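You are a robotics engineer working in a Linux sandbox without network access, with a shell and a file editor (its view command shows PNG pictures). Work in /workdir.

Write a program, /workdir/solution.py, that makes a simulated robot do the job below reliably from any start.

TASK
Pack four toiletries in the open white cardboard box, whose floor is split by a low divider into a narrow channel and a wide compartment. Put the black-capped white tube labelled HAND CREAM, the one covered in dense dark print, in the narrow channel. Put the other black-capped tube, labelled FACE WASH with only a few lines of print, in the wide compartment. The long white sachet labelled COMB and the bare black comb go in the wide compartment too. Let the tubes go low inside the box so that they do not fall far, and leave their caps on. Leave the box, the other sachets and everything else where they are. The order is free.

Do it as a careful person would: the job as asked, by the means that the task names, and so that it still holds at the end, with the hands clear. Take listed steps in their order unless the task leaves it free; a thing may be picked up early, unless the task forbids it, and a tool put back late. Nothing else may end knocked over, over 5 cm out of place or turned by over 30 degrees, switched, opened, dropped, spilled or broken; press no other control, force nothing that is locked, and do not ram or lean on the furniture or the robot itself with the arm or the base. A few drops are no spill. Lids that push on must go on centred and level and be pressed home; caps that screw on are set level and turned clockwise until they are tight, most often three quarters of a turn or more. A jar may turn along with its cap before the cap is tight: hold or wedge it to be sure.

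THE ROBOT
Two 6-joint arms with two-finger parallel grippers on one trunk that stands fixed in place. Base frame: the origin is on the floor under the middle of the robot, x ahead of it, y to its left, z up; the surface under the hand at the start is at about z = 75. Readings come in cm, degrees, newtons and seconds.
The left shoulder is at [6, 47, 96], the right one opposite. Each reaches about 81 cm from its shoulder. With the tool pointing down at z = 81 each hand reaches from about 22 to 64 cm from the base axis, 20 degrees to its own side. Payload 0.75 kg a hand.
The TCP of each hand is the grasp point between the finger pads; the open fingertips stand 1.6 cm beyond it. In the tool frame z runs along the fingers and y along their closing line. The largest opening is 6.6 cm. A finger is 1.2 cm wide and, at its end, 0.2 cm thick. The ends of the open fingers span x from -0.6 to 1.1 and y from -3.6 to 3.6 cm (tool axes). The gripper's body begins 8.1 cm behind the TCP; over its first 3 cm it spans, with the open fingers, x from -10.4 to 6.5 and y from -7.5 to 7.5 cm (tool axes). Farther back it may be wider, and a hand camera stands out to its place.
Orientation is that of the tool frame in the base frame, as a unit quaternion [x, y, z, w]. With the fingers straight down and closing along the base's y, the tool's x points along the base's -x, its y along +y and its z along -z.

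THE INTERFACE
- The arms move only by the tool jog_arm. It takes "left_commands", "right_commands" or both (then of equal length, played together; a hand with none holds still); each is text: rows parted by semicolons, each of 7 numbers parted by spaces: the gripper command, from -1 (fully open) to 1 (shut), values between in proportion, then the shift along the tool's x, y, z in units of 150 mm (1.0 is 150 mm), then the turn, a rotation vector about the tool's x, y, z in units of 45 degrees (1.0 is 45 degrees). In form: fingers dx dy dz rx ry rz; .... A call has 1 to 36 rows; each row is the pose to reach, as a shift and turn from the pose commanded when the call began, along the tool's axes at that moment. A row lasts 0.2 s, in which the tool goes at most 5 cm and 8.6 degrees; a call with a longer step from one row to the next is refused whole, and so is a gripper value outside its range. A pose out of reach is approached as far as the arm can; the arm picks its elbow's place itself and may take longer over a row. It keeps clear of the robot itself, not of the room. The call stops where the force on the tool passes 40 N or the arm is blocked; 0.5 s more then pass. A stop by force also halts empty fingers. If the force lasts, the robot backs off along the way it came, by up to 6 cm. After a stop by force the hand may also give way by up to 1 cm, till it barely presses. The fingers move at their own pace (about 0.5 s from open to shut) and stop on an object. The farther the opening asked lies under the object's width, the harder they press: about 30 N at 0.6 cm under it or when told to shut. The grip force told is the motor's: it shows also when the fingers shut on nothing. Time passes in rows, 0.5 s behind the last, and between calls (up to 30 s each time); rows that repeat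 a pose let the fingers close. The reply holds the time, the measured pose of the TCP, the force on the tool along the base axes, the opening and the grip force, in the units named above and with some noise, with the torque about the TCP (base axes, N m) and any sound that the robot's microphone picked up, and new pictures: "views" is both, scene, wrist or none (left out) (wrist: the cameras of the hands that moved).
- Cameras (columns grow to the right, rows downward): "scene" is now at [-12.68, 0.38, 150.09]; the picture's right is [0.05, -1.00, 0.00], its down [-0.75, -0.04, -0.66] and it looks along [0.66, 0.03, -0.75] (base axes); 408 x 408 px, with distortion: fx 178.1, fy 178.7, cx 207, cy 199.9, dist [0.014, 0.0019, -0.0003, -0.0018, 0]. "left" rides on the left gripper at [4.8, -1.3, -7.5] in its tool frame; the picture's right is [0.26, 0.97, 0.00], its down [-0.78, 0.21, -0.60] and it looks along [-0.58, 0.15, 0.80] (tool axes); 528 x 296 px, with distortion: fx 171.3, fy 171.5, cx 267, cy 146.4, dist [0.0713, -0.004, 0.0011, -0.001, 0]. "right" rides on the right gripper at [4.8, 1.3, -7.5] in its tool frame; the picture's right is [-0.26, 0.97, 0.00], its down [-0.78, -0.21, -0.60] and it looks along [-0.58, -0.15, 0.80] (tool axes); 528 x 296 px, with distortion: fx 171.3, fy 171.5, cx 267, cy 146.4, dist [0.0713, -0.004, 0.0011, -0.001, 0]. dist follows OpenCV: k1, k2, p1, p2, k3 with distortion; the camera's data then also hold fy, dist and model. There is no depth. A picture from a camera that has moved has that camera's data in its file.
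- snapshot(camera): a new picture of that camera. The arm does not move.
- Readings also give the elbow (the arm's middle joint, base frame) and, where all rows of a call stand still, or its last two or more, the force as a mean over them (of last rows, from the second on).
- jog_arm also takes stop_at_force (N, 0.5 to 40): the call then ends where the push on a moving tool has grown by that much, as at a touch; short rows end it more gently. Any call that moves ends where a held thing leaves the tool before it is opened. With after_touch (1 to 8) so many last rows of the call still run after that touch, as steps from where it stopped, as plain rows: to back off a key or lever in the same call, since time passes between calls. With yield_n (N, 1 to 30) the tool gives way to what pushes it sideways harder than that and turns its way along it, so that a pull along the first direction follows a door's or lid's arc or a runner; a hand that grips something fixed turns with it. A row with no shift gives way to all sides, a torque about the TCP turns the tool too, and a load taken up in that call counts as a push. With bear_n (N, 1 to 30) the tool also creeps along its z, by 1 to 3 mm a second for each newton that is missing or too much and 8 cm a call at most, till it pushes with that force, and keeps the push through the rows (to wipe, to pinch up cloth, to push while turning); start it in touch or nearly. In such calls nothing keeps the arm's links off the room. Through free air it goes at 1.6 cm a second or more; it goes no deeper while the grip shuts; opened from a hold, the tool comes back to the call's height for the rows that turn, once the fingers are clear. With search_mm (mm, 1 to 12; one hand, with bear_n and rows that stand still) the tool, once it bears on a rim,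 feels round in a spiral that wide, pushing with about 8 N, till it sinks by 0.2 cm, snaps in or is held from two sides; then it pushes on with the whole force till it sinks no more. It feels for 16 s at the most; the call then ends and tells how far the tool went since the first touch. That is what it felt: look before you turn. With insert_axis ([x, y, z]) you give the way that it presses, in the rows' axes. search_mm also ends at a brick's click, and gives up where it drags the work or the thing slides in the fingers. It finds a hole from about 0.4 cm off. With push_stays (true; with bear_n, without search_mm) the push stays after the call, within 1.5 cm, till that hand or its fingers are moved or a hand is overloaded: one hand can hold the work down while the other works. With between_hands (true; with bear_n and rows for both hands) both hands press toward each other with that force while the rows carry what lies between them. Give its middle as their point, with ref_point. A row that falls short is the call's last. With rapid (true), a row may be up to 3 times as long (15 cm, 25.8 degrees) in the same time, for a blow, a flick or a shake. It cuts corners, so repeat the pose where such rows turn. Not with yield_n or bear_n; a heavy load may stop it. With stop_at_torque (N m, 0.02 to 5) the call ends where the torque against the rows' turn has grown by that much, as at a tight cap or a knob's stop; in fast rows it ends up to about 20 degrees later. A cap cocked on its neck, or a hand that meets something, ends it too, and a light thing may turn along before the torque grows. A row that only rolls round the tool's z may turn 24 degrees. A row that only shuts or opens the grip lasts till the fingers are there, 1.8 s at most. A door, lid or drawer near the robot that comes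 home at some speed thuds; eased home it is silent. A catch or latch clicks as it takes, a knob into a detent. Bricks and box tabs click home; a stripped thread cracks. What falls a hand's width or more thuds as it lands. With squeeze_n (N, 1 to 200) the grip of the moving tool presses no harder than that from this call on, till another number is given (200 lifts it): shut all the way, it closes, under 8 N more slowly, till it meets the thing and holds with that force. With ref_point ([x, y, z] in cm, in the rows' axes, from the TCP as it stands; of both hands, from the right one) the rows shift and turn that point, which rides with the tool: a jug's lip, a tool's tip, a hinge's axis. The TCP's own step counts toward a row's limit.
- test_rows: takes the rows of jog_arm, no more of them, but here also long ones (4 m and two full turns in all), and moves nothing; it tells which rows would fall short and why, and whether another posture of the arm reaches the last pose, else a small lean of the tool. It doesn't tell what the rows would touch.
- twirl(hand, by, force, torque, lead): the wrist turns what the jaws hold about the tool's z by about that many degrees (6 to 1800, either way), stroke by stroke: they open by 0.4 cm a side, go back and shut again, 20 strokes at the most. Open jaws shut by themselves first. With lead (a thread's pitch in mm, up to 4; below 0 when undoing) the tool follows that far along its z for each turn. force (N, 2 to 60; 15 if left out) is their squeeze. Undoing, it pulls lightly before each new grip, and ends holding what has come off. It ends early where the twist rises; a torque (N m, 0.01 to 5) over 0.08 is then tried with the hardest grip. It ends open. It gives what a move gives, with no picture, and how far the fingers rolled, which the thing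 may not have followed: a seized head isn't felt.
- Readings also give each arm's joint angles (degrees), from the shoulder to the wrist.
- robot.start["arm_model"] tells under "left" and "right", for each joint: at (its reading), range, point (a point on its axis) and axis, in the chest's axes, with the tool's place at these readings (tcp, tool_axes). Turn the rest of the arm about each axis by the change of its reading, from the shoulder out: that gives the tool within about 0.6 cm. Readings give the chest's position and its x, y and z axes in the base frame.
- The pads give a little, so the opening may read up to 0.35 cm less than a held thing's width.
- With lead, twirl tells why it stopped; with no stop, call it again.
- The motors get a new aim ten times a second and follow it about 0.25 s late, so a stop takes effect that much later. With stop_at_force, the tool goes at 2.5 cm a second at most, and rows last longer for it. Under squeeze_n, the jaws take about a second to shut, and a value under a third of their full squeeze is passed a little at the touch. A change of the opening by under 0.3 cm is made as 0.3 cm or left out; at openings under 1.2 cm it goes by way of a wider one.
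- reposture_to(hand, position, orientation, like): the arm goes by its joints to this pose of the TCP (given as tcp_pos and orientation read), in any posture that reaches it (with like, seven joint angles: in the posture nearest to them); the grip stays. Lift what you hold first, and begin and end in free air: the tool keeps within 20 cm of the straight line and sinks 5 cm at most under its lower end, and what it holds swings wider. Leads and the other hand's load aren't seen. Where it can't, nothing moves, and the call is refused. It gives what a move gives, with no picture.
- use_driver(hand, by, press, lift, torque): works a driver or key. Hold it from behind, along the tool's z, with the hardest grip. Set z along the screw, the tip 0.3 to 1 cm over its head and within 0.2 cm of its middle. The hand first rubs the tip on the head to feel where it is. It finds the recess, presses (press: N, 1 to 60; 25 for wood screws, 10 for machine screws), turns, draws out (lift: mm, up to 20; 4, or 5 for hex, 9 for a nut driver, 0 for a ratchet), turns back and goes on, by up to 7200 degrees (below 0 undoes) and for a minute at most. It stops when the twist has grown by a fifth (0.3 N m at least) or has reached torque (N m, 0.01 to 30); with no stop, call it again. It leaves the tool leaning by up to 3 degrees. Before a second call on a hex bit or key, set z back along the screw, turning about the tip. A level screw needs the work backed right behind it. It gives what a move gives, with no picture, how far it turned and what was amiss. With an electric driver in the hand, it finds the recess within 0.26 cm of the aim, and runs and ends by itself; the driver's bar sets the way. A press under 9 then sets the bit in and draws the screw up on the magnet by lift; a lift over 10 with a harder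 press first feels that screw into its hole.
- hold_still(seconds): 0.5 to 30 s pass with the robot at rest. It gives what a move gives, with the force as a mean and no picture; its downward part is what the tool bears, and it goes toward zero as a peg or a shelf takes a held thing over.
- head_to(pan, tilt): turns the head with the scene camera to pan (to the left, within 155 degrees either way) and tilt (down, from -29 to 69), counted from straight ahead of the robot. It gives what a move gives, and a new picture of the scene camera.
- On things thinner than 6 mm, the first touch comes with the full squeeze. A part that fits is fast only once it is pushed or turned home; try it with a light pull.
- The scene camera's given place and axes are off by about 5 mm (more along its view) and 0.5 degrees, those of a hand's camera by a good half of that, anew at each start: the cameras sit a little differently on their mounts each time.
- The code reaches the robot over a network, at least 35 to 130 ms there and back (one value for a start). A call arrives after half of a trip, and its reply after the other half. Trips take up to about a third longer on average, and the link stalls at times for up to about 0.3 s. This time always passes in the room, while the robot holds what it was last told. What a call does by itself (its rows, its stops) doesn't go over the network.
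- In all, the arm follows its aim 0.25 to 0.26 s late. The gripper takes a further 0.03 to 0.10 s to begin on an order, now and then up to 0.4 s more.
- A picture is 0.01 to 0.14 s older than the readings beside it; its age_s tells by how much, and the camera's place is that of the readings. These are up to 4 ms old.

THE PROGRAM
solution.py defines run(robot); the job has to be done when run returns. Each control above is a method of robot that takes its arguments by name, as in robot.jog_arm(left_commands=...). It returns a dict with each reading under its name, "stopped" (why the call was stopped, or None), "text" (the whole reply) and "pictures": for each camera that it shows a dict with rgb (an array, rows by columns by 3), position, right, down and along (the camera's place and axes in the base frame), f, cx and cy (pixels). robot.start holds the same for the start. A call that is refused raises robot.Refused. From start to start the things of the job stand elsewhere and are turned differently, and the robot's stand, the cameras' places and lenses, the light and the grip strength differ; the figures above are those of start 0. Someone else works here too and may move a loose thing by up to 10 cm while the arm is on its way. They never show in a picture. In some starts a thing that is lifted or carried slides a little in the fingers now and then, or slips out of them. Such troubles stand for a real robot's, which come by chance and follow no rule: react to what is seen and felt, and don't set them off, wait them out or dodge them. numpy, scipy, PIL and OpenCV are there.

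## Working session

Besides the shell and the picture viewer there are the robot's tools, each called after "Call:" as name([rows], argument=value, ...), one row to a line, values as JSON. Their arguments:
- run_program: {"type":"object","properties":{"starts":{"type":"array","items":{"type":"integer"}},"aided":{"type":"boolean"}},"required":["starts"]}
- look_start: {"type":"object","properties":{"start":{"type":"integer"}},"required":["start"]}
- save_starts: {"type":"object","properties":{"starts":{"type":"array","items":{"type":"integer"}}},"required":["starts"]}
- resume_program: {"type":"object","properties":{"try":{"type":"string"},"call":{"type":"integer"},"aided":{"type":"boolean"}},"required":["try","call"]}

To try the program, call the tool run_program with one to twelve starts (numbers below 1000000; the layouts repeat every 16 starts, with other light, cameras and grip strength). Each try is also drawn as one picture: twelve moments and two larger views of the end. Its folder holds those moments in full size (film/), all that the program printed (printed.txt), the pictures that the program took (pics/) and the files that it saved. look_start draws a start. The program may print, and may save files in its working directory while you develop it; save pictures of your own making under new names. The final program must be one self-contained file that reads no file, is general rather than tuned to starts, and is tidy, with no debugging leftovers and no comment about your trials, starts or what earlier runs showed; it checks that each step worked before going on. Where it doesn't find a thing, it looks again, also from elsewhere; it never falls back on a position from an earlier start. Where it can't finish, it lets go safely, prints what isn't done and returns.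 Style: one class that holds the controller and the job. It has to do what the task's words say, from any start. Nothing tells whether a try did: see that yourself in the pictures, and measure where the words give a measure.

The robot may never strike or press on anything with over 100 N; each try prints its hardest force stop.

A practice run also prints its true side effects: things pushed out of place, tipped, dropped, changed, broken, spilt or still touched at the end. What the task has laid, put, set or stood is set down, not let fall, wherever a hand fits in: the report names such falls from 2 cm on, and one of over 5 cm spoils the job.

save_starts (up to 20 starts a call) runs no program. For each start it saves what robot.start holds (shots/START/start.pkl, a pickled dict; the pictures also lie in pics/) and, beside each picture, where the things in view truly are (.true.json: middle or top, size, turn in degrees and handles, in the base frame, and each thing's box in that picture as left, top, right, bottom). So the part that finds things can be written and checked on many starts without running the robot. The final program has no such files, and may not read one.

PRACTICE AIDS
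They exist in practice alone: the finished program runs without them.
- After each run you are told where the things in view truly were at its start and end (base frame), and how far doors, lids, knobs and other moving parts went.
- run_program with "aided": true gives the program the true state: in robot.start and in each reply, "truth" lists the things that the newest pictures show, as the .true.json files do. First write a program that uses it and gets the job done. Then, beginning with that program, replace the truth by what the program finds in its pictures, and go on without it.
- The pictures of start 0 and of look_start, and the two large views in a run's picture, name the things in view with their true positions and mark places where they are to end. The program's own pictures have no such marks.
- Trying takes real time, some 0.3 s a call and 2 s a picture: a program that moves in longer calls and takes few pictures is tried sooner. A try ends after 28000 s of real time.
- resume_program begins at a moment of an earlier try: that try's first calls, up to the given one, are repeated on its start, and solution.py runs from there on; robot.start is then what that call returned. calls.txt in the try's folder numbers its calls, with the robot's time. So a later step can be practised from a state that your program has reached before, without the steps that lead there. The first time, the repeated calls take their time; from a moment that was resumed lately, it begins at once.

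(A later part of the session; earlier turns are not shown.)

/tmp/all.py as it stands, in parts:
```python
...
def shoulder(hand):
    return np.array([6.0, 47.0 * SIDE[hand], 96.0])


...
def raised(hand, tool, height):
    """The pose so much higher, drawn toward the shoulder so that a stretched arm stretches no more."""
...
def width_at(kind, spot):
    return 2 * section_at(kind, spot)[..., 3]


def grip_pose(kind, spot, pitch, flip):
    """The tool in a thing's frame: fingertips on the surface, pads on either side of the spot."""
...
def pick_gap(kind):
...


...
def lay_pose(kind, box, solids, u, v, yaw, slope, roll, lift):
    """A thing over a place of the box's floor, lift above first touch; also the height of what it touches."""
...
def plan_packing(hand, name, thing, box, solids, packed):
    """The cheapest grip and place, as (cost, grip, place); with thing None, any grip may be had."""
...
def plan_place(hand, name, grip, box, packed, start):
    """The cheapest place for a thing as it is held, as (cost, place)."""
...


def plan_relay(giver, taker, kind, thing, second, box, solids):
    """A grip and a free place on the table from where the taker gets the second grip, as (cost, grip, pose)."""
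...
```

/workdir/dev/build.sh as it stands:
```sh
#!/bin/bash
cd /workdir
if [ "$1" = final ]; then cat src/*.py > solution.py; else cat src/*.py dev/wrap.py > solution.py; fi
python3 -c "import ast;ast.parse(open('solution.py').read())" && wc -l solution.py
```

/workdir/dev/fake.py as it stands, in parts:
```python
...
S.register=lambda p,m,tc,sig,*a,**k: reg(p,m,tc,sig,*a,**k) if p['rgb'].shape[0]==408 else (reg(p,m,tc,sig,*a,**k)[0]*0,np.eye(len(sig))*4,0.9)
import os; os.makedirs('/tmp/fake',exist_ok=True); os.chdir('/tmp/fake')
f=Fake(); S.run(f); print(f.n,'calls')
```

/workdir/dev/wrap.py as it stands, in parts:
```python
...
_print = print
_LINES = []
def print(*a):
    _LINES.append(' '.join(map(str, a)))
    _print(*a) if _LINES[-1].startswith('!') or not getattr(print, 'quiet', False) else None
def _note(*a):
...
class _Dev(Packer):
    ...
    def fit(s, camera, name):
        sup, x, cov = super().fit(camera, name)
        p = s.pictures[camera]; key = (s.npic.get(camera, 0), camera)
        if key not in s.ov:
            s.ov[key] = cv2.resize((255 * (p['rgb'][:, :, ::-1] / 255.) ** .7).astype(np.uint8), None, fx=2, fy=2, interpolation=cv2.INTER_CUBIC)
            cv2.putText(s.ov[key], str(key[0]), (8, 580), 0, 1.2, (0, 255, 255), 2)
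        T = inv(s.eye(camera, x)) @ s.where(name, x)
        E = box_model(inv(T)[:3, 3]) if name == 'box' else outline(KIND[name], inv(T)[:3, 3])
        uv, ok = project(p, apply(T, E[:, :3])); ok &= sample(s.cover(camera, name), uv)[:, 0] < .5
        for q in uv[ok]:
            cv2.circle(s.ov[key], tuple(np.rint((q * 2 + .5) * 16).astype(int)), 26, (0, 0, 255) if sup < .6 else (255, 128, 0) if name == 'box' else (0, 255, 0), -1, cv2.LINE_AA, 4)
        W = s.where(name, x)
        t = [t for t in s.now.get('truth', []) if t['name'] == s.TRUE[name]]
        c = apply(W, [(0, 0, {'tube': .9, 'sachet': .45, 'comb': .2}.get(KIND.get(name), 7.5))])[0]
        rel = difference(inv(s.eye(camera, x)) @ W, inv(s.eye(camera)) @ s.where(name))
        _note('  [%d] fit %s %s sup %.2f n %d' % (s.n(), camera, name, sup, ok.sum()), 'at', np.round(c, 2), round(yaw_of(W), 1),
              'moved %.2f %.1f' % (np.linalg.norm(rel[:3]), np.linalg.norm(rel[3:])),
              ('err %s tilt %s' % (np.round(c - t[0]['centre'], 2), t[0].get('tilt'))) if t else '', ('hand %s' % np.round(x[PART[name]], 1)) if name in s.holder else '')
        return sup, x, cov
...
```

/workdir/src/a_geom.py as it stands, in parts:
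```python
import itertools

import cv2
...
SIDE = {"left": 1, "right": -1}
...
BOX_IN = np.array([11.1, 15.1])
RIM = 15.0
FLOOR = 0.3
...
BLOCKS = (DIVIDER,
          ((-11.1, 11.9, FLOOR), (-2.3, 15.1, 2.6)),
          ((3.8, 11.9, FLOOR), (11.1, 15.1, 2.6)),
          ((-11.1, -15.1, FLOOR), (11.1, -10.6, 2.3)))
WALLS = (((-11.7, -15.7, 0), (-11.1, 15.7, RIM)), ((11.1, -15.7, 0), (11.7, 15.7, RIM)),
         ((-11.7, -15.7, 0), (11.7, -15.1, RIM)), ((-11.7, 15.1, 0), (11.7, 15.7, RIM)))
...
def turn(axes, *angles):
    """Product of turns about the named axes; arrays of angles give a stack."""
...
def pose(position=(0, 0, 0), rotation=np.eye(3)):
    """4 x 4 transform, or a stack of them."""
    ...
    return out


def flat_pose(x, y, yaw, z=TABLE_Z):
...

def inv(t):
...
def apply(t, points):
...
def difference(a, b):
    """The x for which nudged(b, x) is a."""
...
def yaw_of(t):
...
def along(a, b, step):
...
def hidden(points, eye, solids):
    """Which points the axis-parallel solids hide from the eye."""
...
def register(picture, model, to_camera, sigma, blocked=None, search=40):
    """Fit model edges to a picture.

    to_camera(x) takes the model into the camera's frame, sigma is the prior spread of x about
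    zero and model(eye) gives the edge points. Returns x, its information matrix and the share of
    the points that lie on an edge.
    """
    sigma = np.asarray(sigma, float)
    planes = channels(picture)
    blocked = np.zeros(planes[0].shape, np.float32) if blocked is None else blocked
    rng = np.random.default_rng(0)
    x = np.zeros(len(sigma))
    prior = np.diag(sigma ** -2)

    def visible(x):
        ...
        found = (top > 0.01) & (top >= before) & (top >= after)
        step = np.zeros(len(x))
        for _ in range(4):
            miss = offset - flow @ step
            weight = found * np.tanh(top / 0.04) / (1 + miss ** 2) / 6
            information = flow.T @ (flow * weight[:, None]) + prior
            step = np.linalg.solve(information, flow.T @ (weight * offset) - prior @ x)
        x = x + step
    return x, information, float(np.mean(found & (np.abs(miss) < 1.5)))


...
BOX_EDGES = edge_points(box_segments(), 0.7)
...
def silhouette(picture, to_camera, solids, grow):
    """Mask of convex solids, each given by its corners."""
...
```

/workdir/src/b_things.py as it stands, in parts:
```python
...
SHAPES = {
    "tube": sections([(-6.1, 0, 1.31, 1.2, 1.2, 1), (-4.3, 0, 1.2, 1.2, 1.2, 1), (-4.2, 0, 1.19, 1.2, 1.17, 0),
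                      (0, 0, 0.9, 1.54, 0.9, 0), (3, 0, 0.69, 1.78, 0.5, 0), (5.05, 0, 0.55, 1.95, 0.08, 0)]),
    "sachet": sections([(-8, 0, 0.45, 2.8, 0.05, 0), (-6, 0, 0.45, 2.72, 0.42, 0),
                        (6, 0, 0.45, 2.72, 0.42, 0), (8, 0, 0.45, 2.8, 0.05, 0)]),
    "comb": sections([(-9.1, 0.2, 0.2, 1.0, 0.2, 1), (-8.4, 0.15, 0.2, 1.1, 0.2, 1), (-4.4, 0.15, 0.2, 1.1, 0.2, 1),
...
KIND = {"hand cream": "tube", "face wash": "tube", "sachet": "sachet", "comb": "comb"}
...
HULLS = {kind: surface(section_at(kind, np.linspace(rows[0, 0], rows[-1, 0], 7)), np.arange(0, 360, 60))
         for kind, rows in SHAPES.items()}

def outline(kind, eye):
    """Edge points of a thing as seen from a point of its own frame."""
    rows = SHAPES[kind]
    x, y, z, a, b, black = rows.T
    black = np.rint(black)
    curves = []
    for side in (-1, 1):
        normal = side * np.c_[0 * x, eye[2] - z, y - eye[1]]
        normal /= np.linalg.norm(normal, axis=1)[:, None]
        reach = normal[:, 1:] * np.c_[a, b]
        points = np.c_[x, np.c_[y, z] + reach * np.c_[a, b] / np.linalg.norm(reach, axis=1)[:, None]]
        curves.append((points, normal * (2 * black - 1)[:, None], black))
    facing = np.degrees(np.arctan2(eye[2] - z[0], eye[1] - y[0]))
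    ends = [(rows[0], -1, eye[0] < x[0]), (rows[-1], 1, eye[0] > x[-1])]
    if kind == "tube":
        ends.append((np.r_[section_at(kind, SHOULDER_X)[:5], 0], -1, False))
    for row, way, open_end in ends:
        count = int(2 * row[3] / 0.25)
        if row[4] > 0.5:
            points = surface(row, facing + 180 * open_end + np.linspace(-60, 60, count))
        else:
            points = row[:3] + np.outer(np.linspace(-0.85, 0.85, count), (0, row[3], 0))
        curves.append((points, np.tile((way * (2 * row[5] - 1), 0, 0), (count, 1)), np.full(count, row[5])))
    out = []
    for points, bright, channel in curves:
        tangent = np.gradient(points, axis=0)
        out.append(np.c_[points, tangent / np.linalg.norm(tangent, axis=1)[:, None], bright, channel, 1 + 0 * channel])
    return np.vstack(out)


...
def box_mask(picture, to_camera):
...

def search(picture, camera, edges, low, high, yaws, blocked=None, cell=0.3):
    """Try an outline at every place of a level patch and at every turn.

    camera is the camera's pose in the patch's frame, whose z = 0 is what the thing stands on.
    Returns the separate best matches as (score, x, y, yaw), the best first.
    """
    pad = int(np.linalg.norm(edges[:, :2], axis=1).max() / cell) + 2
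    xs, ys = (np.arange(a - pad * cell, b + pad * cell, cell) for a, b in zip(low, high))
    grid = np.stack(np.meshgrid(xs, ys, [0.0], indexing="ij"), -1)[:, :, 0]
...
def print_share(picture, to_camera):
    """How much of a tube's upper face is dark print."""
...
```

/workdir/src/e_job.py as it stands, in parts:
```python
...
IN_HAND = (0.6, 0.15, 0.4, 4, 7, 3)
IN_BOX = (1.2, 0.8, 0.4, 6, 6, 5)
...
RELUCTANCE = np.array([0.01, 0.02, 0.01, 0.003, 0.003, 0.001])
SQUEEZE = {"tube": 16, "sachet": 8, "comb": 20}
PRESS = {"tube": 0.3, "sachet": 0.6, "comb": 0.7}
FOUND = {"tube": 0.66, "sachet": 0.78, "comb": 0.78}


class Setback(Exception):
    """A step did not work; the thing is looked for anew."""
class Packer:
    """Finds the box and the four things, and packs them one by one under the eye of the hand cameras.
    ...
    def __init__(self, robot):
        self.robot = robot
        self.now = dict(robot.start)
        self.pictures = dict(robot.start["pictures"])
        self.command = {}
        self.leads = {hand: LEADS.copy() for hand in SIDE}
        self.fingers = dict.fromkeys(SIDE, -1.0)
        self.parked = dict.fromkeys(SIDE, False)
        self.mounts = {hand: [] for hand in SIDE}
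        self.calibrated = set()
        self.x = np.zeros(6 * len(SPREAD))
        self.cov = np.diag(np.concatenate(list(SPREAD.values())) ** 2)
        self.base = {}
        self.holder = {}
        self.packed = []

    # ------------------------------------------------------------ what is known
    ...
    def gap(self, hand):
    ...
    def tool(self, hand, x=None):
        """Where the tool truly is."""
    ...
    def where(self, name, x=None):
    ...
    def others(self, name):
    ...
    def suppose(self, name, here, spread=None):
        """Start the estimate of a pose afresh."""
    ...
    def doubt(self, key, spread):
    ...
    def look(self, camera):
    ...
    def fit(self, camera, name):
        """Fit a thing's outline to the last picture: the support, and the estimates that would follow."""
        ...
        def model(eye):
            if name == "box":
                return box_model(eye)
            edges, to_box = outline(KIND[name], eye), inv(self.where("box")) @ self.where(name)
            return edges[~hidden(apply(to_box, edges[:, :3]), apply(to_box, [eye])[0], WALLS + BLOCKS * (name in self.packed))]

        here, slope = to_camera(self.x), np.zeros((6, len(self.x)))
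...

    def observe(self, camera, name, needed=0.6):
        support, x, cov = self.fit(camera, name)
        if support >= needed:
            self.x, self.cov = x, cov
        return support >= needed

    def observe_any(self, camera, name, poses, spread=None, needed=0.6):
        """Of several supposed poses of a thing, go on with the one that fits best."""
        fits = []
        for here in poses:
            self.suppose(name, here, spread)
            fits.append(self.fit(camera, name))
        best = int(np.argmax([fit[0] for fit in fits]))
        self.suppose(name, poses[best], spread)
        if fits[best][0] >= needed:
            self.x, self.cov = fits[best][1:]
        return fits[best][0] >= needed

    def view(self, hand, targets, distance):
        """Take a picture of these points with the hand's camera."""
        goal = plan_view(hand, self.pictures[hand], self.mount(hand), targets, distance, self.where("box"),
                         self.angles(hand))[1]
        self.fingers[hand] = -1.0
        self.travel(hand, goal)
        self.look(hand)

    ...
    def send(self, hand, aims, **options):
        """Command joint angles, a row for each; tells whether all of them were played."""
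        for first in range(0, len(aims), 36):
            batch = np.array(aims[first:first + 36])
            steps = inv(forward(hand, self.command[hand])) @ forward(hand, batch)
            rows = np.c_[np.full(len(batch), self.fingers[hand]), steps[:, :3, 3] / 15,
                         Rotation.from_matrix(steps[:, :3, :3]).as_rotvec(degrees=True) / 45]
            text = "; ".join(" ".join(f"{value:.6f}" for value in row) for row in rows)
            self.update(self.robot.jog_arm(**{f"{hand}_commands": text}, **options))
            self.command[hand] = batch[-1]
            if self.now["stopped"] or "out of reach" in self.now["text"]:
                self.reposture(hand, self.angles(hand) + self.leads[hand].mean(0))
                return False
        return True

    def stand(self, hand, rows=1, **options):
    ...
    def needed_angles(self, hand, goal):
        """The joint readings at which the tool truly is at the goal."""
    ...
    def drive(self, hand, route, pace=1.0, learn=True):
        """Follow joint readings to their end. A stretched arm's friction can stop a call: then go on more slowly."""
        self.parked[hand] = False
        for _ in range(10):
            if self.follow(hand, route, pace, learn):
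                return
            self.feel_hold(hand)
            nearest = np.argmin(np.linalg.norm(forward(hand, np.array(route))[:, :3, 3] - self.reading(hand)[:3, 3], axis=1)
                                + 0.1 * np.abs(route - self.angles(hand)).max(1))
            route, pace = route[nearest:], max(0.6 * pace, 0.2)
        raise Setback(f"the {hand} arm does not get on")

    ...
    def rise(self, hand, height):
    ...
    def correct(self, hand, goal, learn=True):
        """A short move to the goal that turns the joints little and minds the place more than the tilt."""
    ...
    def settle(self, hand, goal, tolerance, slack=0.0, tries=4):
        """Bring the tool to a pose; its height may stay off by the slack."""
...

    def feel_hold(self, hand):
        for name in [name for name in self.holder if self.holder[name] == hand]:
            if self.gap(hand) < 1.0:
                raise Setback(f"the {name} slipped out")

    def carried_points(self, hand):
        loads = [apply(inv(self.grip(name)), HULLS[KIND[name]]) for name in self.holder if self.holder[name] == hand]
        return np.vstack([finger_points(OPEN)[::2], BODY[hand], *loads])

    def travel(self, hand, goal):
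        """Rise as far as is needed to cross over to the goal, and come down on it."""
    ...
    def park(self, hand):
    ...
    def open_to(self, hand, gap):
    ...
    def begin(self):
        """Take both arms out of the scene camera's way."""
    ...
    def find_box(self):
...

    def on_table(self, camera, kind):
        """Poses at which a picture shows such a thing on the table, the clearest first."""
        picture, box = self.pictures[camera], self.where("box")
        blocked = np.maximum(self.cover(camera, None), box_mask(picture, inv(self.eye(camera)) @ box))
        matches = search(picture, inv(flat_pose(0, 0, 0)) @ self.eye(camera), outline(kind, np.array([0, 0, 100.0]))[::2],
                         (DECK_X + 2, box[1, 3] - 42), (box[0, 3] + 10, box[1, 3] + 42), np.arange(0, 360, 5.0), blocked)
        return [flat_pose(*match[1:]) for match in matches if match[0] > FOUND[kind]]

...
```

View /workdir/pics/m.png

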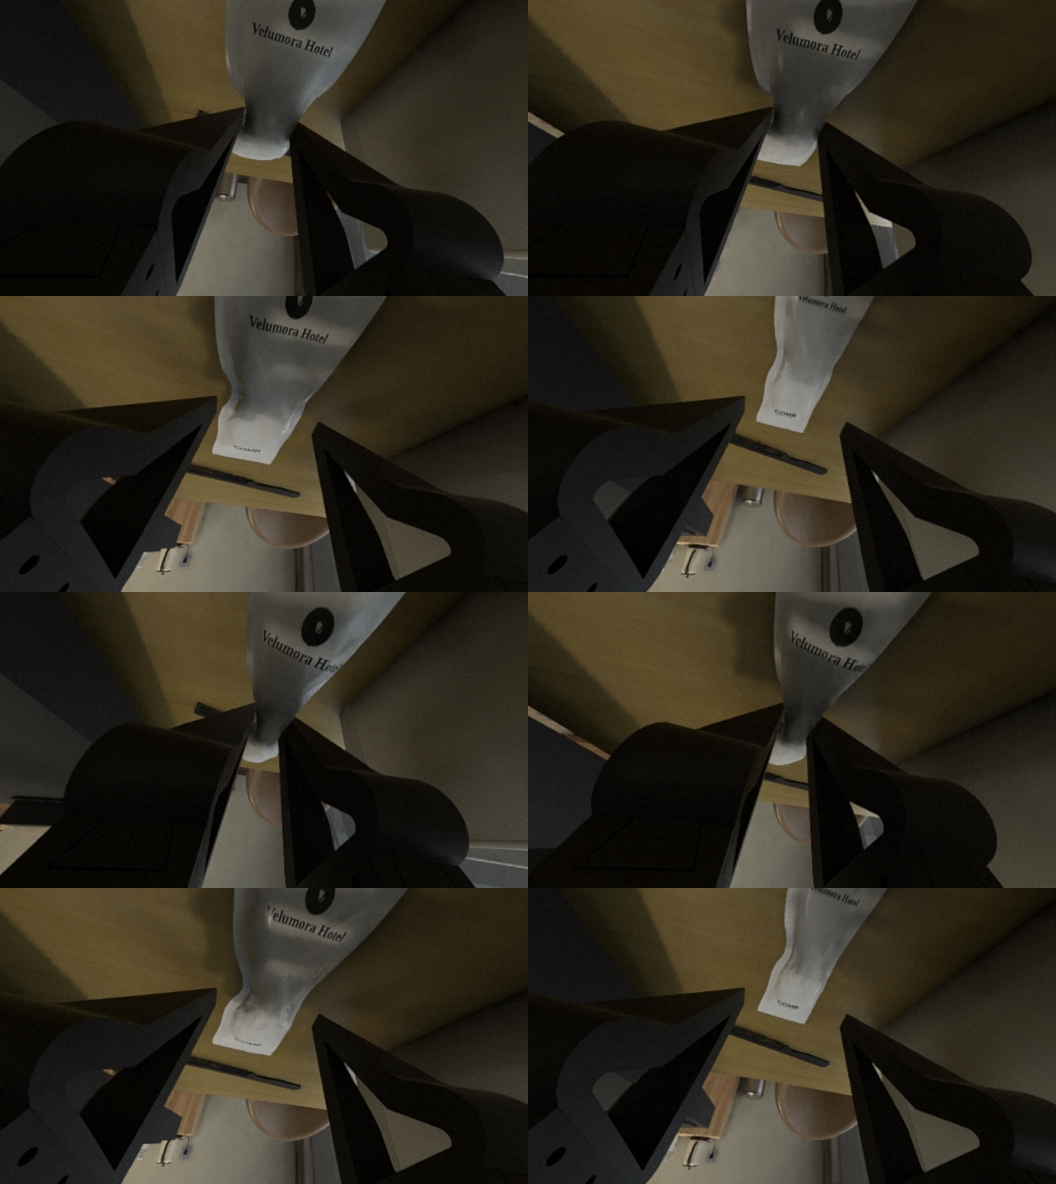

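```bash
cd /workdir; python - <<'E'
p='src/a_geom.py'; s=open(p).read()
s=s.replace('''    zero and model(eye) gives the edge points. Returns x, its information matrix and the share of
    the points that lie on an edge.
''','''    zero and model(eye) gives the edge points. Returns x, its information matrix and the support:
    the share of the points that lie on an edge, or less where only the model's long sides do.
''')
s=s.replace('''    return x, information, float(np.mean(found & (np.abs(miss) < 1.5)))
''','''    good, across = found & (np.abs(miss) < 1.5), np.abs(edges[:, 3]) < 0.5
    return x, information, float(min(good.mean(), good[across].mean() + 0.35 if across.sum() > 5 else 1))
''')
open(p,'w').write(s)

p='src/b_things.py'; s=open(p).read()
s=s.replace('''def outline(kind, eye):
    """Edge points of a thing as seen from a point of its own frame."""
    rows = SHAPES[kind]
''','''def outline(kind, eye, overturned=False):
    """Edge points of a thing as seen from a point of its own frame."""
    rows = SHAPES[kind] * (1, -1 if overturned else 1, 1, 1, 1, 1)
''')
s=s.replace('''def search(picture''','''def opening_mask(picture, to_camera):
    corners = np.array(list(itertools.product(*zip(-BOX_IN, BOX_IN), [RIM])))
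    return silhouette(picture, to_camera, [corners], 0)


def search(picture''')
open(p,'w').write(s)

p='src/e_job.py'; s=open(p).read()
a=s.index("    def on_table(self"); 
s=s[:a]+'''    def refind_box(self):
        """Find the box from the head's view; what is in it has gone along."""
        for hand in SIDE:
            self.park(hand)
        inside = {name: inv(self.where("box")) @ self.where(name) for name in self.packed}
        self.look("scene")
        self.find_box()
        for name, here in inside.items():
            self.suppose(name, self.where("box") @ here, IN_BOX)

    def sightings(self, camera, name):
        """Poses at which the last picture may show the thing, on the table or in the box, the clearest first."""
        picture, box, kind = self.pictures[camera], self.where("box"), KIND[name]
        eye, cover, edges = self.eye(camera), self.cover(camera, None), outline(kind, np.array([0, 0, 100.0]))[::2]
        areas = [(flat_pose(0, 0, 0), (DECK_X, box[1, 3] - 42), (box[0, 3] + 12, box[1, 3] + 45),
                  box_mask(picture, inv(eye) @ box), FOUND[kind])]
        if camera != "scene":
            areas += [(box @ pose((0, 0, z)), -BOX_IN, BOX_IN, 1 - opening_mask(picture, inv(eye) @ box), FOUND_IN_BOX)
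                      for z in (FLOOR, 2.0)]
        found = []
        for frame, low, high, blocked, needed in areas:
            matches = search(picture, inv(frame) @ eye, edges, low, high, np.arange(0, 360, 5.0), np.maximum(cover, blocked))
            found += [(score - needed, frame @ flat_pose(x, y, yaw, 0)) for score, x, y, yaw in matches if score > needed]
            print("sightings", camera, name, np.round(matches[:3], 2).tolist())
        taken = [self.where(other)[:3, 3] for other in self.others(name) if KIND[other] == kind]
        return [here for _, here in sorted(found, key=lambda entry: -entry[0])
                if all(np.linalg.norm(here[:3, 3] - spot) > 2.5 for spot in taken)]

    def calibrate(self, hand):
        """Learn the arm's joint errors from two views of the box."""
        for attempt in range(2):
            if hand in self.calibrated:
                return
            if attempt:
                self.refind_box()
            for height, distance in ((RIM, 32), (2.55, 28)):
                self.view(hand, apply(self.where("box"), BOX_EDGES[BOX_EDGES[:, 2] == height][::12, :3]), distance)
                if self.observe(hand, "box"):
                    self.calibrated.add(hand)
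        if hand not in self.calibrated:
            raise Setback(f"the {hand} camera does not find the box")

    def survey_of(self, targets, distance):
        """Look at these points with the hand that gets there more easily; returns that hand."""
        middle = targets.mean(0)
        hand = min(SIDE, key=lambda hand: np.linalg.norm(shoulder(hand) - middle) - 12 * (hand == "left"))
        self.calibrate(hand)
        self.view(hand, targets, distance)
        self.observe(hand, "box")
        return hand

    def inspect(self, name):
        """Look at a thing from close by; returns the hand that saw it, or None."""
        here, inside = self.where(name), self.in_box(name)
        hand = self.survey_of(apply(here, HULLS[KIND[name]]), 24 if inside else 19)
        poses = [here] if KIND[name] == "sachet" else [here, here @ pose(rotation=turn("z", 180))]
        if self.observe_any(hand, name, poses, IN_BOX if inside else None, SEEN_IN_BOX if inside else SEEN):
            return hand
        return None

    def find(self, name):
        """Look for a thing round its last place, then from the head, and then all over from above."""
        patch = np.array(list(itertools.product((-7, 0, 7), (-9, 0, 9), (0,))), float)
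        spots = [apply(inv(self.where("box")), [self.where(name)[:3, 3]])[0, :2]] if name in self.base else []
        spots += [None, (0, 0), (4, 6), (-4, -6), (-22, 12), (-22, -12), (-8, -26), (-8, 28)]
        self.base.pop(name, None)
        for spot in spots:
            if spot is None:
                self.refind_box()
            camera = "scene" if spot is None else self.survey_of(apply(self.where("box"), patch + (*spot, FLOOR)), 28)
            for here in self.sightings(camera, name)[:2]:
                self.suppose(name, here)
                if hand := self.inspect(name):
                    return hand
                del self.base[name]
        raise Setback(f"the {name} is nowhere to be seen")

    def survey(self):
        """Find the box and the things, and tell the tubes apart by their print."""
        self.find_box()
        for name in KIND:
            for here in self.sightings("scene", name)[:1]:
                self.suppose(name, here)
        prints = {}
        for name in ("hand cream", "face wash"):
            hand = name in self.base and self.inspect(name) or self.find(name)
            prints[name] = print_share(self.pictures[hand], inv(self.eye(hand)) @ self.where(name))
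        print(prints)
        for name, here in zip(("face wash", "hand cream"), [self.where(tube) for tube in sorted(prints, key=prints.get)]):
            self.suppose(name, here)

    def in_box(self, name):
        return bool(np.all(np.abs((inv(self.where("box")) @ self.where(name))[:2, 3]) < BOX_IN))

    def in_place(self, name):
        """Whether the thing lies in its compartment."""
        (_, low), (_, high) = COMPARTMENT[name]
        axis = apply(inv(self.where("box")) @ self.where(name), SHAPES[KIND[name]][[0, -1], :3])
        middle = axis.mean(0)
        if COMPARTMENT[name] is NARROW:
            return self.in_box(name) and low + 0.8 < middle[1] < high - 0.5 and middle[2] < 2.6
        return self.in_box(name) and low + 0.3 < middle[1] < high - 0.3 and axis[:, 1].max() < high + 2 and middle[2] < 5

    # ------------------------------------------------------------ handling

    def pick(self, hand, name, grip):
        kind, needed = KIND[name], SEEN_IN_BOX if self.in_box(name) else SEEN
        self.calibrate(hand)
        self.fingers[hand] = 1 - 2 * pick_gap(kind) / OPEN
        self.travel(hand, raised(hand, self.where(name) @ grip_pose(kind, *grip), 9))
        for height, tolerance in ((4, 0.5), (1.5, 0.15)):
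            self.look(hand)
            self.doubt(name, (0.4, 0.4, 0, 0, 0, 2))
            if not self.observe(hand, name, needed):
                raise Setback(f"the {name} is not where it was")
            goal = self.where(name) @ grip_pose(kind, *grip)
            self.settle(hand, raised(hand, goal, height), tolerance, 0.5)
        self.correct(hand, raised(hand, goal, -PRESS[kind] - 0.2 * min(self.misses[name], 2)), learn=False)
        print("down", np.round(difference(self.tool(hand), goal), 2))
        self.fingers[hand] = 1 - 2 * FOLD_GAP / OPEN if kind == "sachet" else 1.0
        self.stand(hand, 3, squeeze_n=SQUEEZE[kind])
        print("gap", self.gap(hand), width_at(kind, grip[0]), np.round(difference(self.tool(hand), goal), 2))
        self.misses[name] += 1
        if abs(self.gap(hand) - (FOLD_GAP if kind == "sachet" else width_at(kind, grip[0]) - 0.1)) > 0.7:
            self.open_to(hand, pick_gap(kind))
            raise Setback(f"the fingers missed the {name}")
        self.origin[name] = self.where(name)
        self.holder[name] = hand
        self.suppose(name, inv(grip_pose(kind, *grip)), IN_HAND)
        self.rise(hand, 6)
        self.look(hand)
        if not self.check_hold(hand, name):
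            raise Setback(f"the {name} does not sit well in the fingers")
        self.misses[name] -= 1

    def check_hold(self, hand, name):
        """See how a thing sits in the fingers. The sachet bends, so for it see that it has left its place."""
        self.feel_hold(hand)
        before = inv(self.grip(name))
        if KIND[name] == "sachet":
            del self.holder[name]
            left = not self.observe_any(hand, name, [self.origin[name]], (0.5, 0.5, 0.05, 0.5, 0.5, 3))
            self.holder[name] = hand
            self.suppose(name, before, IN_HAND)
            return left
        self.doubt(name, np.multiply(IN_HAND, 0.5))
        if self.observe(hand, name):
            return True
        slid = [pose((shift, 0, 0), turn("y", swing)) @ before for shift in (-1.5, 0, 1.5) for swing in (-20, 0, 20)]
        if self.observe_any(hand, name, slid, np.multiply(IN_HAND, 1.5)):
            return True
        self.suppose(name, before, IN_HAND)
        return False

    def release(self, hand, name, rest, spread):
        """Open the fingers and lift them off; the thing should have come to rest at this pose."""
        self.open_to(hand, 5.8 if KIND[name] == "sachet" else self.gap(hand) + 1.0)
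        del self.holder[name]
        self.suppose(name, rest, spread)
        self.rise(hand, 10)

    def put_down(self, hand, name, there):
        goal = there @ self.grip(name)
        self.travel(hand, raised(hand, goal, 5))
        self.settle(hand, raised(hand, goal, 1.5), 0.4, 0.5)
        self.correct(hand, raised(hand, goal, -0.3), learn=False)
        self.release(hand, name, there, None)

    def lay(self, hand, name, place):
        """Carry a thing into the box, correcting its place by what the hand's camera sees on the way down."""
        kind = KIND[name]

        def replan(place):
            box, packed = self.where("box"), self.solids(self.packed)
            cost, place = plan_place(hand, name, self.grip(name), box, packed, place)
            print(name, "cost", round(cost, 2), np.round(place, 1))
            return place, lay_pose(kind, box, packed, *place)[0] @ self.grip(name)

        for attempt in range(2):
            place, goal = replan(place)
            self.travel(hand, raised(hand, goal, 17))
            self.look(hand)
            self.check_hold(hand, name)
            self.doubt("box", (0.15, 0.15, 0, 0, 0, 0.4))
            if self.observe(hand, "box", 0.5) or attempt:
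                break
            self.refind_box()
        place, goal = replan(place)
        self.settle(hand, raised(hand, goal, 15), 0.6, 2.5)
        self.drive(hand, [self.needed_angles(hand, tool) for tool in raised(hand, goal, np.arange(13, 6, -2))], 0.5)
        self.look(hand)
        self.check_hold(hand, name)
        self.observe(hand, "box", 0.5)
        place, goal = replan(place)
        self.settle(hand, raised(hand, goal, 1.5), 0.2, 0.5)
        self.correct(hand, raised(hand, goal, -0.3), learn=False)
        print("down", np.round(difference(self.tool(hand), goal), 2))
        self.release(hand, name, lay_pose(kind, self.where("box"), self.solids(self.packed), *place[:3], 0, 0, 0)[0], IN_BOX)
        self.look(hand)
        self.observe(hand, "box")
        if not (self.observe(hand, name, SEEN_IN_BOX) or self.inspect(name)):
            raise Setback(f"the {name} is not where it was laid")

    def pack(self, name):
        """Plan and do one move into the box, by way of the table if no single grip serves well."""
        kind, thing, box = KIND[name], self.where(name), self.where("box")
        solids, packed = self.solids(self.others(name)) + [(box, *block) for block in BLOCKS], self.solids(self.packed)
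        plans = {hand: plan_packing(hand, name, thing, box, solids, packed) for hand in SIDE}
        hand = min(plans, key=lambda hand: plans[hand][0])
        cost, grip, place = plans[hand]
        print(name, hand, round(cost, 2), np.round(grip, 1), np.round(place, 1))
        if cost > 3:
            ideal = {hand: plan_packing(hand, name, None, box, solids, packed) for hand in SIDE}
            taker = min(ideal, key=lambda hand: ideal[hand][0])
            if ideal[taker][0] + 1 < cost:
                second = grip_pose(kind, *ideal[taker][1])
                relays = {giver: plan_relay(giver, taker, kind, thing, second, box, solids) for giver in SIDE}
                giver = min(relays, key=lambda hand: relays[hand][0])
                print("relay", giver, taker, ideal[taker][0], relays[giver][0], np.round(relays[giver][1], 1), relays[giver][2][:2, 3], yaw_of(relays[giver][2]))
                if relays[giver][0] + ideal[taker][0] + 0.5 < cost:
                    self.pick(giver, name, relays[giver][1])
                    self.put_down(giver, name, relays[giver][2])
                    hand, (cost, grip, place) = taker, ideal[taker]
        self.pick(hand, name, grip)
        self.lay(hand, name, place)

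    def let_go(self):
        """Put whatever is still in the fingers back where it was taken from."""
        for name, hand in list(self.holder.items()):
            with contextlib.suppress(Setback):
                self.feel_hold(hand, doubtful=True)
                self.put_down(hand, name, self.origin[name])

    def see_to(self, name):
        """Get one thing into its compartment, looking for it anew after each setback."""
        lost = name not in self.base
        for _ in range(ATTEMPTS):
            try:
                if lost or KIND[name] != "tube" and not self.in_box(name) and not self.inspect(name):
                    self.find(name)
                if not self.in_place(name):
                    self.pack(name)
                if self.in_place(name):
                    self.packed.append(name)
                    return
                lost = False
                print(name, "not in place")
            except (Setback, self.robot.Refused) as setback:
                print(f"Trying again: {setback}.")
                self.let_go()
                lost = True

    def run(self):
        self.begin()
        self.survey()
        for name in COMPARTMENT:
            self.see_to(name)
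        for hand in SIDE:
            self.park(hand)


def run(robot):
    Packer(robot).run()
'''
a=s.index("    def feel_hold(self"); b=s.index("    def carried_points")
s=s[:a]+'''    def feel_hold(self, hand, doubtful=False):
        """Check by the gap that a load is still there; the soft sachet is felt only by pinching it."""
        for name in [name for name in self.holder if self.holder[name] == hand]:
            if doubtful:
                self.fingers[hand] = 1.0
                self.stand(hand, 2, squeeze_n=SQUEEZE["tube"])
            if self.gap(hand) < (0.08 if KIND[name] == "sachet" else 1.0):
                self.suppose(name, self.where(name))
                del self.holder[name]
                raise Setback(f"the {name} slipped out")

'''+s[b:]
s=s.replace('''            self.feel_hold(hand)
            nearest''','''            self.feel_hold(hand, doubtful="left the tool" in self.stop)
            nearest''')
s=s.replace('''            if self.now["stopped"] or "out of reach" in self.now["text"]:
''','''            if self.now["stopped"] or "out of reach" in self.now["text"]:
                self.stop = str(self.now["stopped"])
''')
s=s.replace('''        self.packed = []
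''','''        self.origin = {}
        self.overturned = set()
        self.misses = dict.fromkeys(KIND, 0)
        self.packed = []
        self.stop = ""
''')
s=s.replace('''        loads = [apply(inv(self.grip(name)), HULLS[KIND[name]]) for name in self.holder if self.holder[name] == hand]
''','''        loads = [apply(inv(self.grip(name)), HULLS[KIND[name]] - (0, 0, sag))
                 for name in self.holder if self.holder[name] == hand for sag in (0, SAG[KIND[name]])]
''')
s=s.replace('''            edges, to_box = outline(KIND[name], eye), inv(self.where("box")) @ self.where(name)
            return edges[~hidden(apply(to_box, edges[:, :3]), apply(to_box, [eye])[0], WALLS + BLOCKS * (name in self.packed))]
''','''            edges, to_box = outline(KIND[name], eye, name in self.overturned), inv(self.where("box")) @ self.where(name)
            return edges[~hidden(apply(to_box, edges[:, :3]), apply(to_box, [eye])[0], WALLS + BLOCKS)]
''')
a=s.index("    def observe_any("); b=s.index("    def view(")
s=s[:a]+'''    def observe_any(self, camera, name, poses, spread=None, needed=SEEN):
        """Of several supposed poses of a thing, go on with the one that fits best; the comb may lie either side up."""
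        def assume(here, overturned):
            self.suppose(name, here, spread)
            self.overturned = self.overturned - {name} | ({name} if overturned else set())

        sides = (False, True) if name == "comb" and name not in self.holder else (name in self.overturned,)
        fits = []
        for case in itertools.product(poses, sides):
            assume(*case)
            fits.append((*self.fit(camera, name), case))
        support, x, cov, case = max(fits, key=lambda fit: fit[0])
        assume(*case)
        if support >= needed:
            self.x, self.cov = x, cov
        return support >= needed

'''+s[b:]
s=s.replace("def observe(self, camera, name, needed=0.6)","def observe(self, camera, name, needed=SEEN)")
s=s.replace('''SQUEEZE = {"tube": 16, "sachet": 8, "comb": 20}
PRESS = {"tube": 0.3, "sachet": 0.6, "comb": 0.7}
FOUND = {"tube": 0.66, "sachet": 0.78, "comb": 0.78}
''','''SQUEEZE = {"tube": 16, "sachet": 30, "comb": 20}
# How far the fingertips are sent into the table, and how far a held thing may hang.
PRESS = {"tube": 0.3, "sachet": 0.4, "comb": 0.6}
SAG = {"tube": 1.0, "sachet": 3.0, "comb": 1.0}
# The sachet is held by its own spring, bowed to this width, and so keeps no crease.
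FOLD_GAP = 1.7
# Least scores of a search, and least supports of a fit.
FOUND, FOUND_IN_BOX = {"tube": 0.6, "sachet": 0.66, "comb": 0.66}, 0.4
SEEN, SEEN_IN_BOX = 0.6, 0.5
ATTEMPTS = 6
''')
open(p,'w').write(s)
p='src/a_geom.py'; s=open(p).read(); s=s.replace("import itertools\n","import contextlib\nimport itertools\n"); open(p,'w').write(s)
p='dev/wrap.py'; s=open(p).read()
s=s.replace("outline(KIND[name], inv(T)[:3, 3])","outline(KIND[name], inv(T)[:3, 3], name in s.overturned)")
s=s.replace("_print(*a) if _LINES[-1].startswith('!')","_print(*a) if _LINES[-1].startswith(('!', 'Trying', 'Not done', 'relay')) or 'not in place' in _LINES[-1]")
open(p,'w').write(s)
E
dev/build.sh; sed -i 's/if rows\[-1,0\]==1: s.g\[h\]=.*/if rows[-1,0]==1: s.g[h]={16:3.2,20:2.4}.get(squeeze_n,3.)/' dev/fake.py; sed -i 's/^import os; os.makedirs/S.Packer.check_hold=lambda *a:True\nimport os; os.makedirs/' dev/fake.py; time python dev/fake.py; grep -v " fit \|settle" /tmp/fake/notes.txt | cut -c1-200 | head -12
```

```text
1436 solution.py
relay right left 1.041032197357909 0.023683204475004917 [ 0.9 -1.9  0. ] [26.94220801  6.89869373] -92.07384271628374
111 calls
sightings scene hand cream [[0.86, 37.6, 13.72, 180.0], [0.74, 27.4, 24.52, 0.0], [0.48, 31.6, 2.62, 275.0]]
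sightings scene face wash [[0.86, 37.6, 13.72, 180.0], [0.74, 27.4, 24.52, 0.0], [0.48, 31.6, 2.62, 275.0]]
sightings scene sachet [[0.98, 31.9, 2.62, 90.0], [0.53, 32.8, 7.42, 80.0], [0.38, 31.9, 19.42, 120.0]]
sightings scene comb [[0.95, 33.4, -13.28, 165.0], [0.51, 68.2, 54.22, 205.0], [0.46, 38.5, 11.02, 355.0]]
{'hand cream': 0.012226189486682415, 'face wash': 0.009469127282500267}
hand cream left 3.14 [ 1.5 -8.6  0. ] [ -2.   10.1   0.7 -27.3  20.8   0. ]
down [-0.08  0.09 -0.21 -0.22  0.04 -0.05]
gap 3.2 3.3193205909692862 [-0.08  0.09 -0.21 -0.22  0.04 -0.05]
hand cream cost 2.97 [ -2.1  10.1   1.  -27.5  21.    0. ]
hand cream cost 2.97 [ -2.1  10.1   1.  -27.5  21.    0. ]
hand cream cost 2.97 [ -2.1  10.1   1.  -27.5  21.    0. ]
down [-0.04  0.03 -0.27 -0.12  0.08 -0.04]
real	0m34.077s
user	0m37.886s
sys	0m0.312s
```

Call:
run_program(starts=[1,2,3,6,11,12], aided=true)

```text
start 1: the program ran to its end; ended at 92 s after 48 calls; force stops 0; side effects: comb sachet is still touched; picture: runs/014_start1/film.png
truly, at the start (base frame, cm): hand cream tube middle [27.0, 25.0, 75.9], turned -90.0 degrees; narrow box compartment top [56.7, 19.9, 75.3], turned -93.0 degrees; face wash tube middle [37.0, 14.1, 75.9], turned -92.0 degrees; wide box compartment top [56.1, 6.8, 75.3], turned -93.0 degrees; comb sachet middle [32.0, 3.0, 75.5], turned 0.0 degrees; comb middle [33.1, -12.7, 75.2], turned 73.0 degrees; tube cap middle [42.2, 13.9, 76.3], turned -92.0 degrees; tube cap middle [21.8, 25.0, 76.3], turned -90.0 degrees; white box middle [56.2, 10.0, 82.5], turned -93.0 degrees; thick USB cable middle [67.0, 31.6, 75.9]
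truly, at the end (base frame, cm): hand cream tube middle [54.0, 19.7, 76.3], turned -89.0 degrees; narrow box compartment top [56.7, 19.8, 75.3], turned -93.0 degrees; face wash tube middle [37.0, 14.1, 75.9], turned -92.0 degrees; wide box compartment top [56.1, 6.7, 75.3], turned -93.0 degrees; comb sachet middle [55.9, 9.8, 83.0]; comb middle [33.1, -12.7, 75.2], turned 73.0 degrees; white box middle [56.3, 9.9, 82.5], turned -93.0 degrees; tube cap middle [48.9, 19.6, 76.7], turned -89.0 degrees; long USB cable USB-C plug middle [73.4, -4.6, 75.5], turned -153.0 degrees; thick USB cable middle [67.0, 31.6, 75.9]; cotton bud sachet middle [78.3, -3.1, 76.2], turned -34.0 degrees; plain dental kit sachet middle [88.2, 18.4, 77.3], turned -66.0 degrees; face towel pack middle [89.5, 2.3, 78.3], turned -1.0 degrees; long USB cable middle [89.6, 2.8, 77.3]; long crested dental kit sachet middle [89.5, 24.7, 78.0], turned -60.0 degrees; battery pack middle [96.8, 10.7, 78.2], turned -80.0 degrees
! CRASH ^^^^^^^^^^^^^^^^^^^^^^^^^^^^^^^^^^^^
  File "solution.py", line 188, in register
    edges, uv, tangent, normal, flow = visible(x)
                                       ~~~~~~~^^^
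  File "solution.py", line 185, in visible
    return linearise(picture, model(inv(to_camera(x))[:3, 3]), to_camera, x, blocked)
  File "solution.py", line 155, in linearise
    seen &= sample(blocked, uv)[:, 0] < 0.5
            ~~~~~~^^^^^^^^^^^^^
  File "solution.py", line 110, in sample
    uv = uv.astype(np.float32).reshape(uv.shape[0], -1, 2)
ValueError: cannot reshape array of size 0 into shape (0,newaxis,2)

start 2: the program ran to its end; ended at 90 s after 47 calls; force stops 1, the hardest at 45 N; side effects: comb sachet is still touched; picture: runs/014_start2/film.png
truly, at the start (base frame, cm): hand cream tube middle [32.0, 25.0, 75.9], turned -90.0 degrees; face wash tube middle [42.0, 14.1, 75.9], turned -92.0 degrees; comb sachet middle [37.0, 3.0, 75.5], turned 0.0 degrees; comb middle [49.1, -19.7, 75.2], turned 71.0 degrees; tube cap middle [26.8, 25.0, 76.3], turned -90.0 degrees; tube cap middle [47.2, 13.9, 76.3], turned -92.0 degrees; white box middle [61.3, 10.0, 82.5], turned -93.0 degrees
truly, at the end (base frame, cm): hand cream tube middle [59.7, 19.9, 76.3], turned -86.0 degrees; narrow box compartment top [61.7, 19.9, 75.3], turned -93.0 degrees; face wash tube middle [42.0, 14.1, 75.9], turned -92.0 degrees; wide box compartment top [61.1, 6.7, 75.3], turned -93.0 degrees; comb sachet middle [61.1, 9.7, 82.5]; comb middle [49.1, -19.7, 75.2], turned 71.0 degrees; white box middle [61.3, 9.9, 82.5], turned -93.0 degrees; tube cap middle [54.6, 19.6, 76.7], turned -86.0 degrees; plain dental kit sachet middle [93.2, 18.4, 77.3], turned -66.0 degrees; face towel pack middle [94.5, 2.3, 78.3], turned -1.0 degrees; long USB cable middle [94.6, 2.8, 77.3]; long crested dental kit sachet middle [94.5, 24.7, 78.0], turned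 -60.0 degrees; battery pack middle [101.8, 10.7, 78.2], turned -80.0 degrees
! CRASH ^^^^^^^^^^^^^^^^^^^^^^^^^^^^^^^^^^^^
  File "solution.py", line 188, in register
    edges, uv, tangent, normal, flow = visible(x)
                                       ~~~~~~~^^^
  File "solution.py", line 185, in visible
    return linearise(picture, model(inv(to_camera(x))[:3, 3]), to_camera, x, blocked)
  File "solution.py", line 155, in linearise
    seen &= sample(blocked, uv)[:, 0] < 0.5
            ~~~~~~^^^^^^^^^^^^^
  File "solution.py", line 110, in sample
    uv = uv.astype(np.float32).reshape(uv.shape[0], -1, 2)
ValueError: cannot reshape array of size 0 into shape (0,newaxis,2)

start 3: the program ran to its end; ended at 113 s after 53 calls; force stops 0; side effects: none; picture: runs/014_start3/film.png
truly, at the start (base frame, cm): hand cream tube middle [32.0, 15.0, 75.9], turned -90.0 degrees; face wash tube middle [42.0, 4.1, 75.9], turned -92.0 degrees; comb sachet middle [37.0, -7.0, 75.5], turned 0.0 degrees; comb middle [44.4, -28.0, 75.2], turned -113.0 degrees; tube cap middle [26.8, 15.0, 76.3], turned -90.0 degrees; tube cap middle [47.2, 3.9, 76.3], turned -92.0 degrees
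truly, at the end (base frame, cm): hand cream tube middle [60.3, 10.2, 76.3], turned -89.0 degrees; face wash tube middle [42.0, 4.1, 75.9], turned -92.0 degrees; wide box compartment top [61.1, -3.2, 75.3], turned -93.0 degrees; comb sachet middle [41.2, -13.0, 75.6]; comb middle [44.4, -28.0, 75.2], turned -113.0 degrees; white box middle [61.3, 0.0, 82.5], turned -93.0 degrees; tube cap middle [47.2, 3.9, 76.3], turned -92.0 degrees; bluish dental kit sachet middle [87.2, -1.2, 78.9], turned -38.0 degrees; thick USB cable middle [72.0, 21.6, 75.9]; battery charger middle [84.3, 16.9, 76.5], turned 178.0 degrees; face towel pack middle [94.5, -7.7, 78.3], turned -1.0 degrees; long USB cable middle [94.6, -7.2, 77.3]; plain dental kit sachet middle [93.2, 8.4, 77.3], turned -66.0 degrees; battery charger cord middle [82.1, 25.2, 76.1]; long crested dental kit sachet middle [94.5, 14.7, 78.0], turned -60.0 degrees; battery pack middle [101.8, 0.7, 78.2], turned -80.0 degrees
! CRASH ^^^^^^^^^^^^^^^^^^^^^^^^^^^^^^^^^^^^
  File "solution.py", line 188, in register
    edges, uv, tangent, normal, flow = visible(x)
                                       ~~~~~~~^^^
  File "solution.py", line 185, in visible
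    return linearise(picture, model(inv(to_camera(x))[:3, 3]), to_camera, x, blocked)
  File "solution.py", line 155, in linearise
    seen &= sample(blocked, uv)[:, 0] < 0.5
            ~~~~~~^^^^^^^^^^^^^
  File "solution.py", line 110, in sample
    uv = uv.astype(np.float32).reshape(uv.shape[0], -1, 2)
ValueError: cannot reshape array of size 0 into shape (0,newaxis,2)

start 6: the program ran to its end; ended at 651 s after 346 calls; force stops 59, the hardest at 50 N; side effects: none; picture: runs/014_start6/film.png
truly, at the start (base frame, cm): hand cream tube middle [27.0, 10.0, 75.9], turned -90.0 degrees; face wash tube middle [37.0, -0.9, 75.9], turned -92.0 degrees; wide box compartment top [56.1, -8.2, 75.3], turned -93.0 degrees; comb sachet middle [32.0, -12.0, 75.5], turned 0.0 degrees; comb middle [41.4, -27.5, 75.2], turned 108.0 degrees; tube cap middle [21.8, 10.0, 76.3], turned -90.0 degrees; tube cap middle [42.2, -1.1, 76.3], turned -92.0 degrees; white box middle [56.2, -5.0, 82.5], turned -93.0 degrees
truly, at the end (base frame, cm): hand cream tube middle [55.6, 6.0, 76.3], turned -92.0 degrees; narrow box compartment top [57.5, 5.9, 75.3], turned -95.0 degrees; face wash tube middle [56.3, -7.4, 76.3], turned -51.0 degrees; wide box compartment top [56.3, -7.2, 75.3], turned -95.0 degrees; comb sachet middle [32.7, -11.8, 76.0]; comb middle [58.0, -12.1, 75.6], turned 92.0 degrees
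relay left right 3.30949996704672 0.013108255270544803 [-0.9 -0.5  0. ] [27.02999952  0.24538988] 59.873281396322035
Trying again: the sachet does not sit well in the fingers.
relay right right 0.4652532832709338 114.23678444075425 [ 3.5 14.7  1. ] [30.93896567 -7.90002706] -4.148307113510413
Trying again: the sachet is not where it was.
relay left right 0.4192990810085535 76.92976968896538 [-2.5 42.   0. ] [ 30.65103584 -12.57627545] -94.1261998233647
Trying again: the left arm does not get on.
relay right right 0.44385182033581333 84.97201928709929 [ -3.  -10.2   0. ] [32.98793861 -8.48298399] 167.16506195733123
Trying again: the right arm does not get on.
relay right right 0.48437254739377134 94.5575220817992 [ 5.  -5.1  0. ] [31.29676897 -7.94628241] 180.0
Trying again: the right arm does not get on.
relay right right 0.46379572502407934 93.53309673888151 [5.  6.6 1. ] [32.75415139 -8.07320242] -180.0
Trying again: the right arm does not get on.

start 11: the program ran to its end; ended at 95 s after 51 calls; force stops 0; side effects: comb sachet is still touched; picture: runs/014_start11/film.png
truly, at the start (base frame, cm): hand cream tube middle [27.0, 25.0, 75.9], turned -90.0 degrees; face wash tube middle [37.0, 14.1, 75.9], turned -92.0 degrees; wide box compartment top [56.1, 6.8, 75.3], turned -93.0 degrees; comb sachet middle [32.0, 3.0, 75.5], turned 0.0 degrees; comb middle [38.7, -4.0, 75.2], turned 8.0 degrees; tube cap middle [21.8, 25.0, 76.3], turned -90.0 degrees; tube cap middle [42.2, 13.9, 76.3], turned -92.0 degrees; thick USB cable middle [67.0, 31.6, 75.9]; white box middle [56.2, 10.0, 82.5], turned -93.0 degrees
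truly, at the end (base frame, cm): hand cream tube middle [54.0, 19.8, 76.3], turned -89.0 degrees; narrow box compartment top [56.7, 19.8, 75.3], turned -93.0 degrees; face wash tube middle [37.0, 14.1, 75.9], turned -92.0 degrees; wide box compartment top [56.1, 6.7, 75.3], turned -93.0 degrees; comb sachet middle [56.3, 9.9, 81.7]; comb middle [38.7, -4.0, 75.2], turned 8.0 degrees; white box middle [56.3, 9.9, 82.5], turned -93.0 degrees; tube cap middle [48.8, 19.7, 76.7], turned -89.0 degrees; tube cap middle [42.2, 13.9, 76.3], turned -92.0 degrees; cotton bud sachet middle [78.3, -3.1, 76.2], turned -34.0 degrees; bluish dental kit sachet middle [82.2, 8.8, 78.9], turned -38.0 degrees; face towel pack middle [89.5, 2.3, 78.3], turned -1.0 degrees; long USB cable middle [89.6, 2.8, 77.3]; long crested dental kit sachet middle [89.5, 24.7, 78.0], turned -60.0 degrees; battery pack middle [96.8, 10.7, 78.2], turned -80.0 degrees
! CRASH ^^^^^^^^^^^^^^^^^^^^^^^^^^^^^^^^^^^^
  File "solution.py", line 188, in register
    edges, uv, tangent, normal, flow = visible(x)
                                       ~~~~~~~^^^
  File "solution.py", line 185, in visible
    return linearise(picture, model(inv(to_camera(x))[:3, 3]), to_camera, x, blocked)
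  File "solution.py", line 155, in linearise
    seen &= sample(blocked, uv)[:, 0] < 0.5
            ~~~~~~^^^^^^^^^^^^^
  File "solution.py", line 110, in sample
    uv = uv.astype(np.float32).reshape(uv.shape[0], -1, 2)
ValueError: cannot reshape array of size 0 into shape (0,newaxis,2)

start 12: the program ran to its end; ended at 98 s after 51 calls; force stops 1, the hardest at 48 N; side effects: comb sachet is still touched; picture: runs/014_start12/film.png
truly, at the start (base frame, cm): hand cream tube middle [37.0, 30.0, 75.9], turned -90.0 degrees; face wash tube middle [47.0, 19.1, 75.9], turned -92.0 degrees; comb sachet middle [42.0, 8.0, 75.5], turned 0.0 degrees; comb middle [45.3, -14.4, 75.2], turned 170.0 degrees; tube cap middle [31.8, 30.0, 76.3], turned -90.0 degrees; tube cap middle [52.2, 18.9, 76.3], turned -92.0 degrees
truly, at the end (base frame, cm): hand cream tube middle [64.5, 24.7, 76.3], turned -90.0 degrees; narrow box compartment top [66.7, 24.9, 75.3], turned -93.0 degrees; face wash tube middle [47.0, 19.1, 75.9], turned -92.0 degrees; comb sachet middle [66.1, 14.4, 82.0]; comb middle [45.3, -14.4, 75.2], turned 170.0 degrees; white box middle [66.3, 14.9, 82.5], turned -93.0 degrees; bluish dental kit sachet middle [92.2, 13.8, 78.9], turned -38.0 degrees; cotton bud sachet middle [88.3, 1.9, 76.2], turned -34.0 degrees; face towel pack middle [99.5, 7.3, 78.3], turned -1.0 degrees; long USB cable middle [99.6, 7.8, 77.3]; long crested dental kit sachet middle [99.5, 29.7, 78.0], turned -60.0 degrees; battery pack middle [106.8, 15.7, 78.2], turned -80.0 degrees
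! CRASH ^^^^^^^^^^^^^^^^^^^^^^^^^^^^^^^^^^^^
  File "solution.py", line 188, in register
    edges, uv, tangent, normal, flow = visible(x)
                                       ~~~~~~~^^^
  File "solution.py", line 185, in visible
    return linearise(picture, model(inv(to_camera(x))[:3, 3]), to_camera, x, blocked)
  File "solution.py", line 155, in linearise
    seen &= sample(blocked, uv)[:, 0] < 0.5
            ~~~~~~^^^^^^^^^^^^^
  File "solution.py", line 110, in sample
    uv = uv.astype(np.float32).reshape(uv.shape[0], -1, 2)
ValueError: cannot reshape array of size 0 into shape (0,newaxis,2)
```

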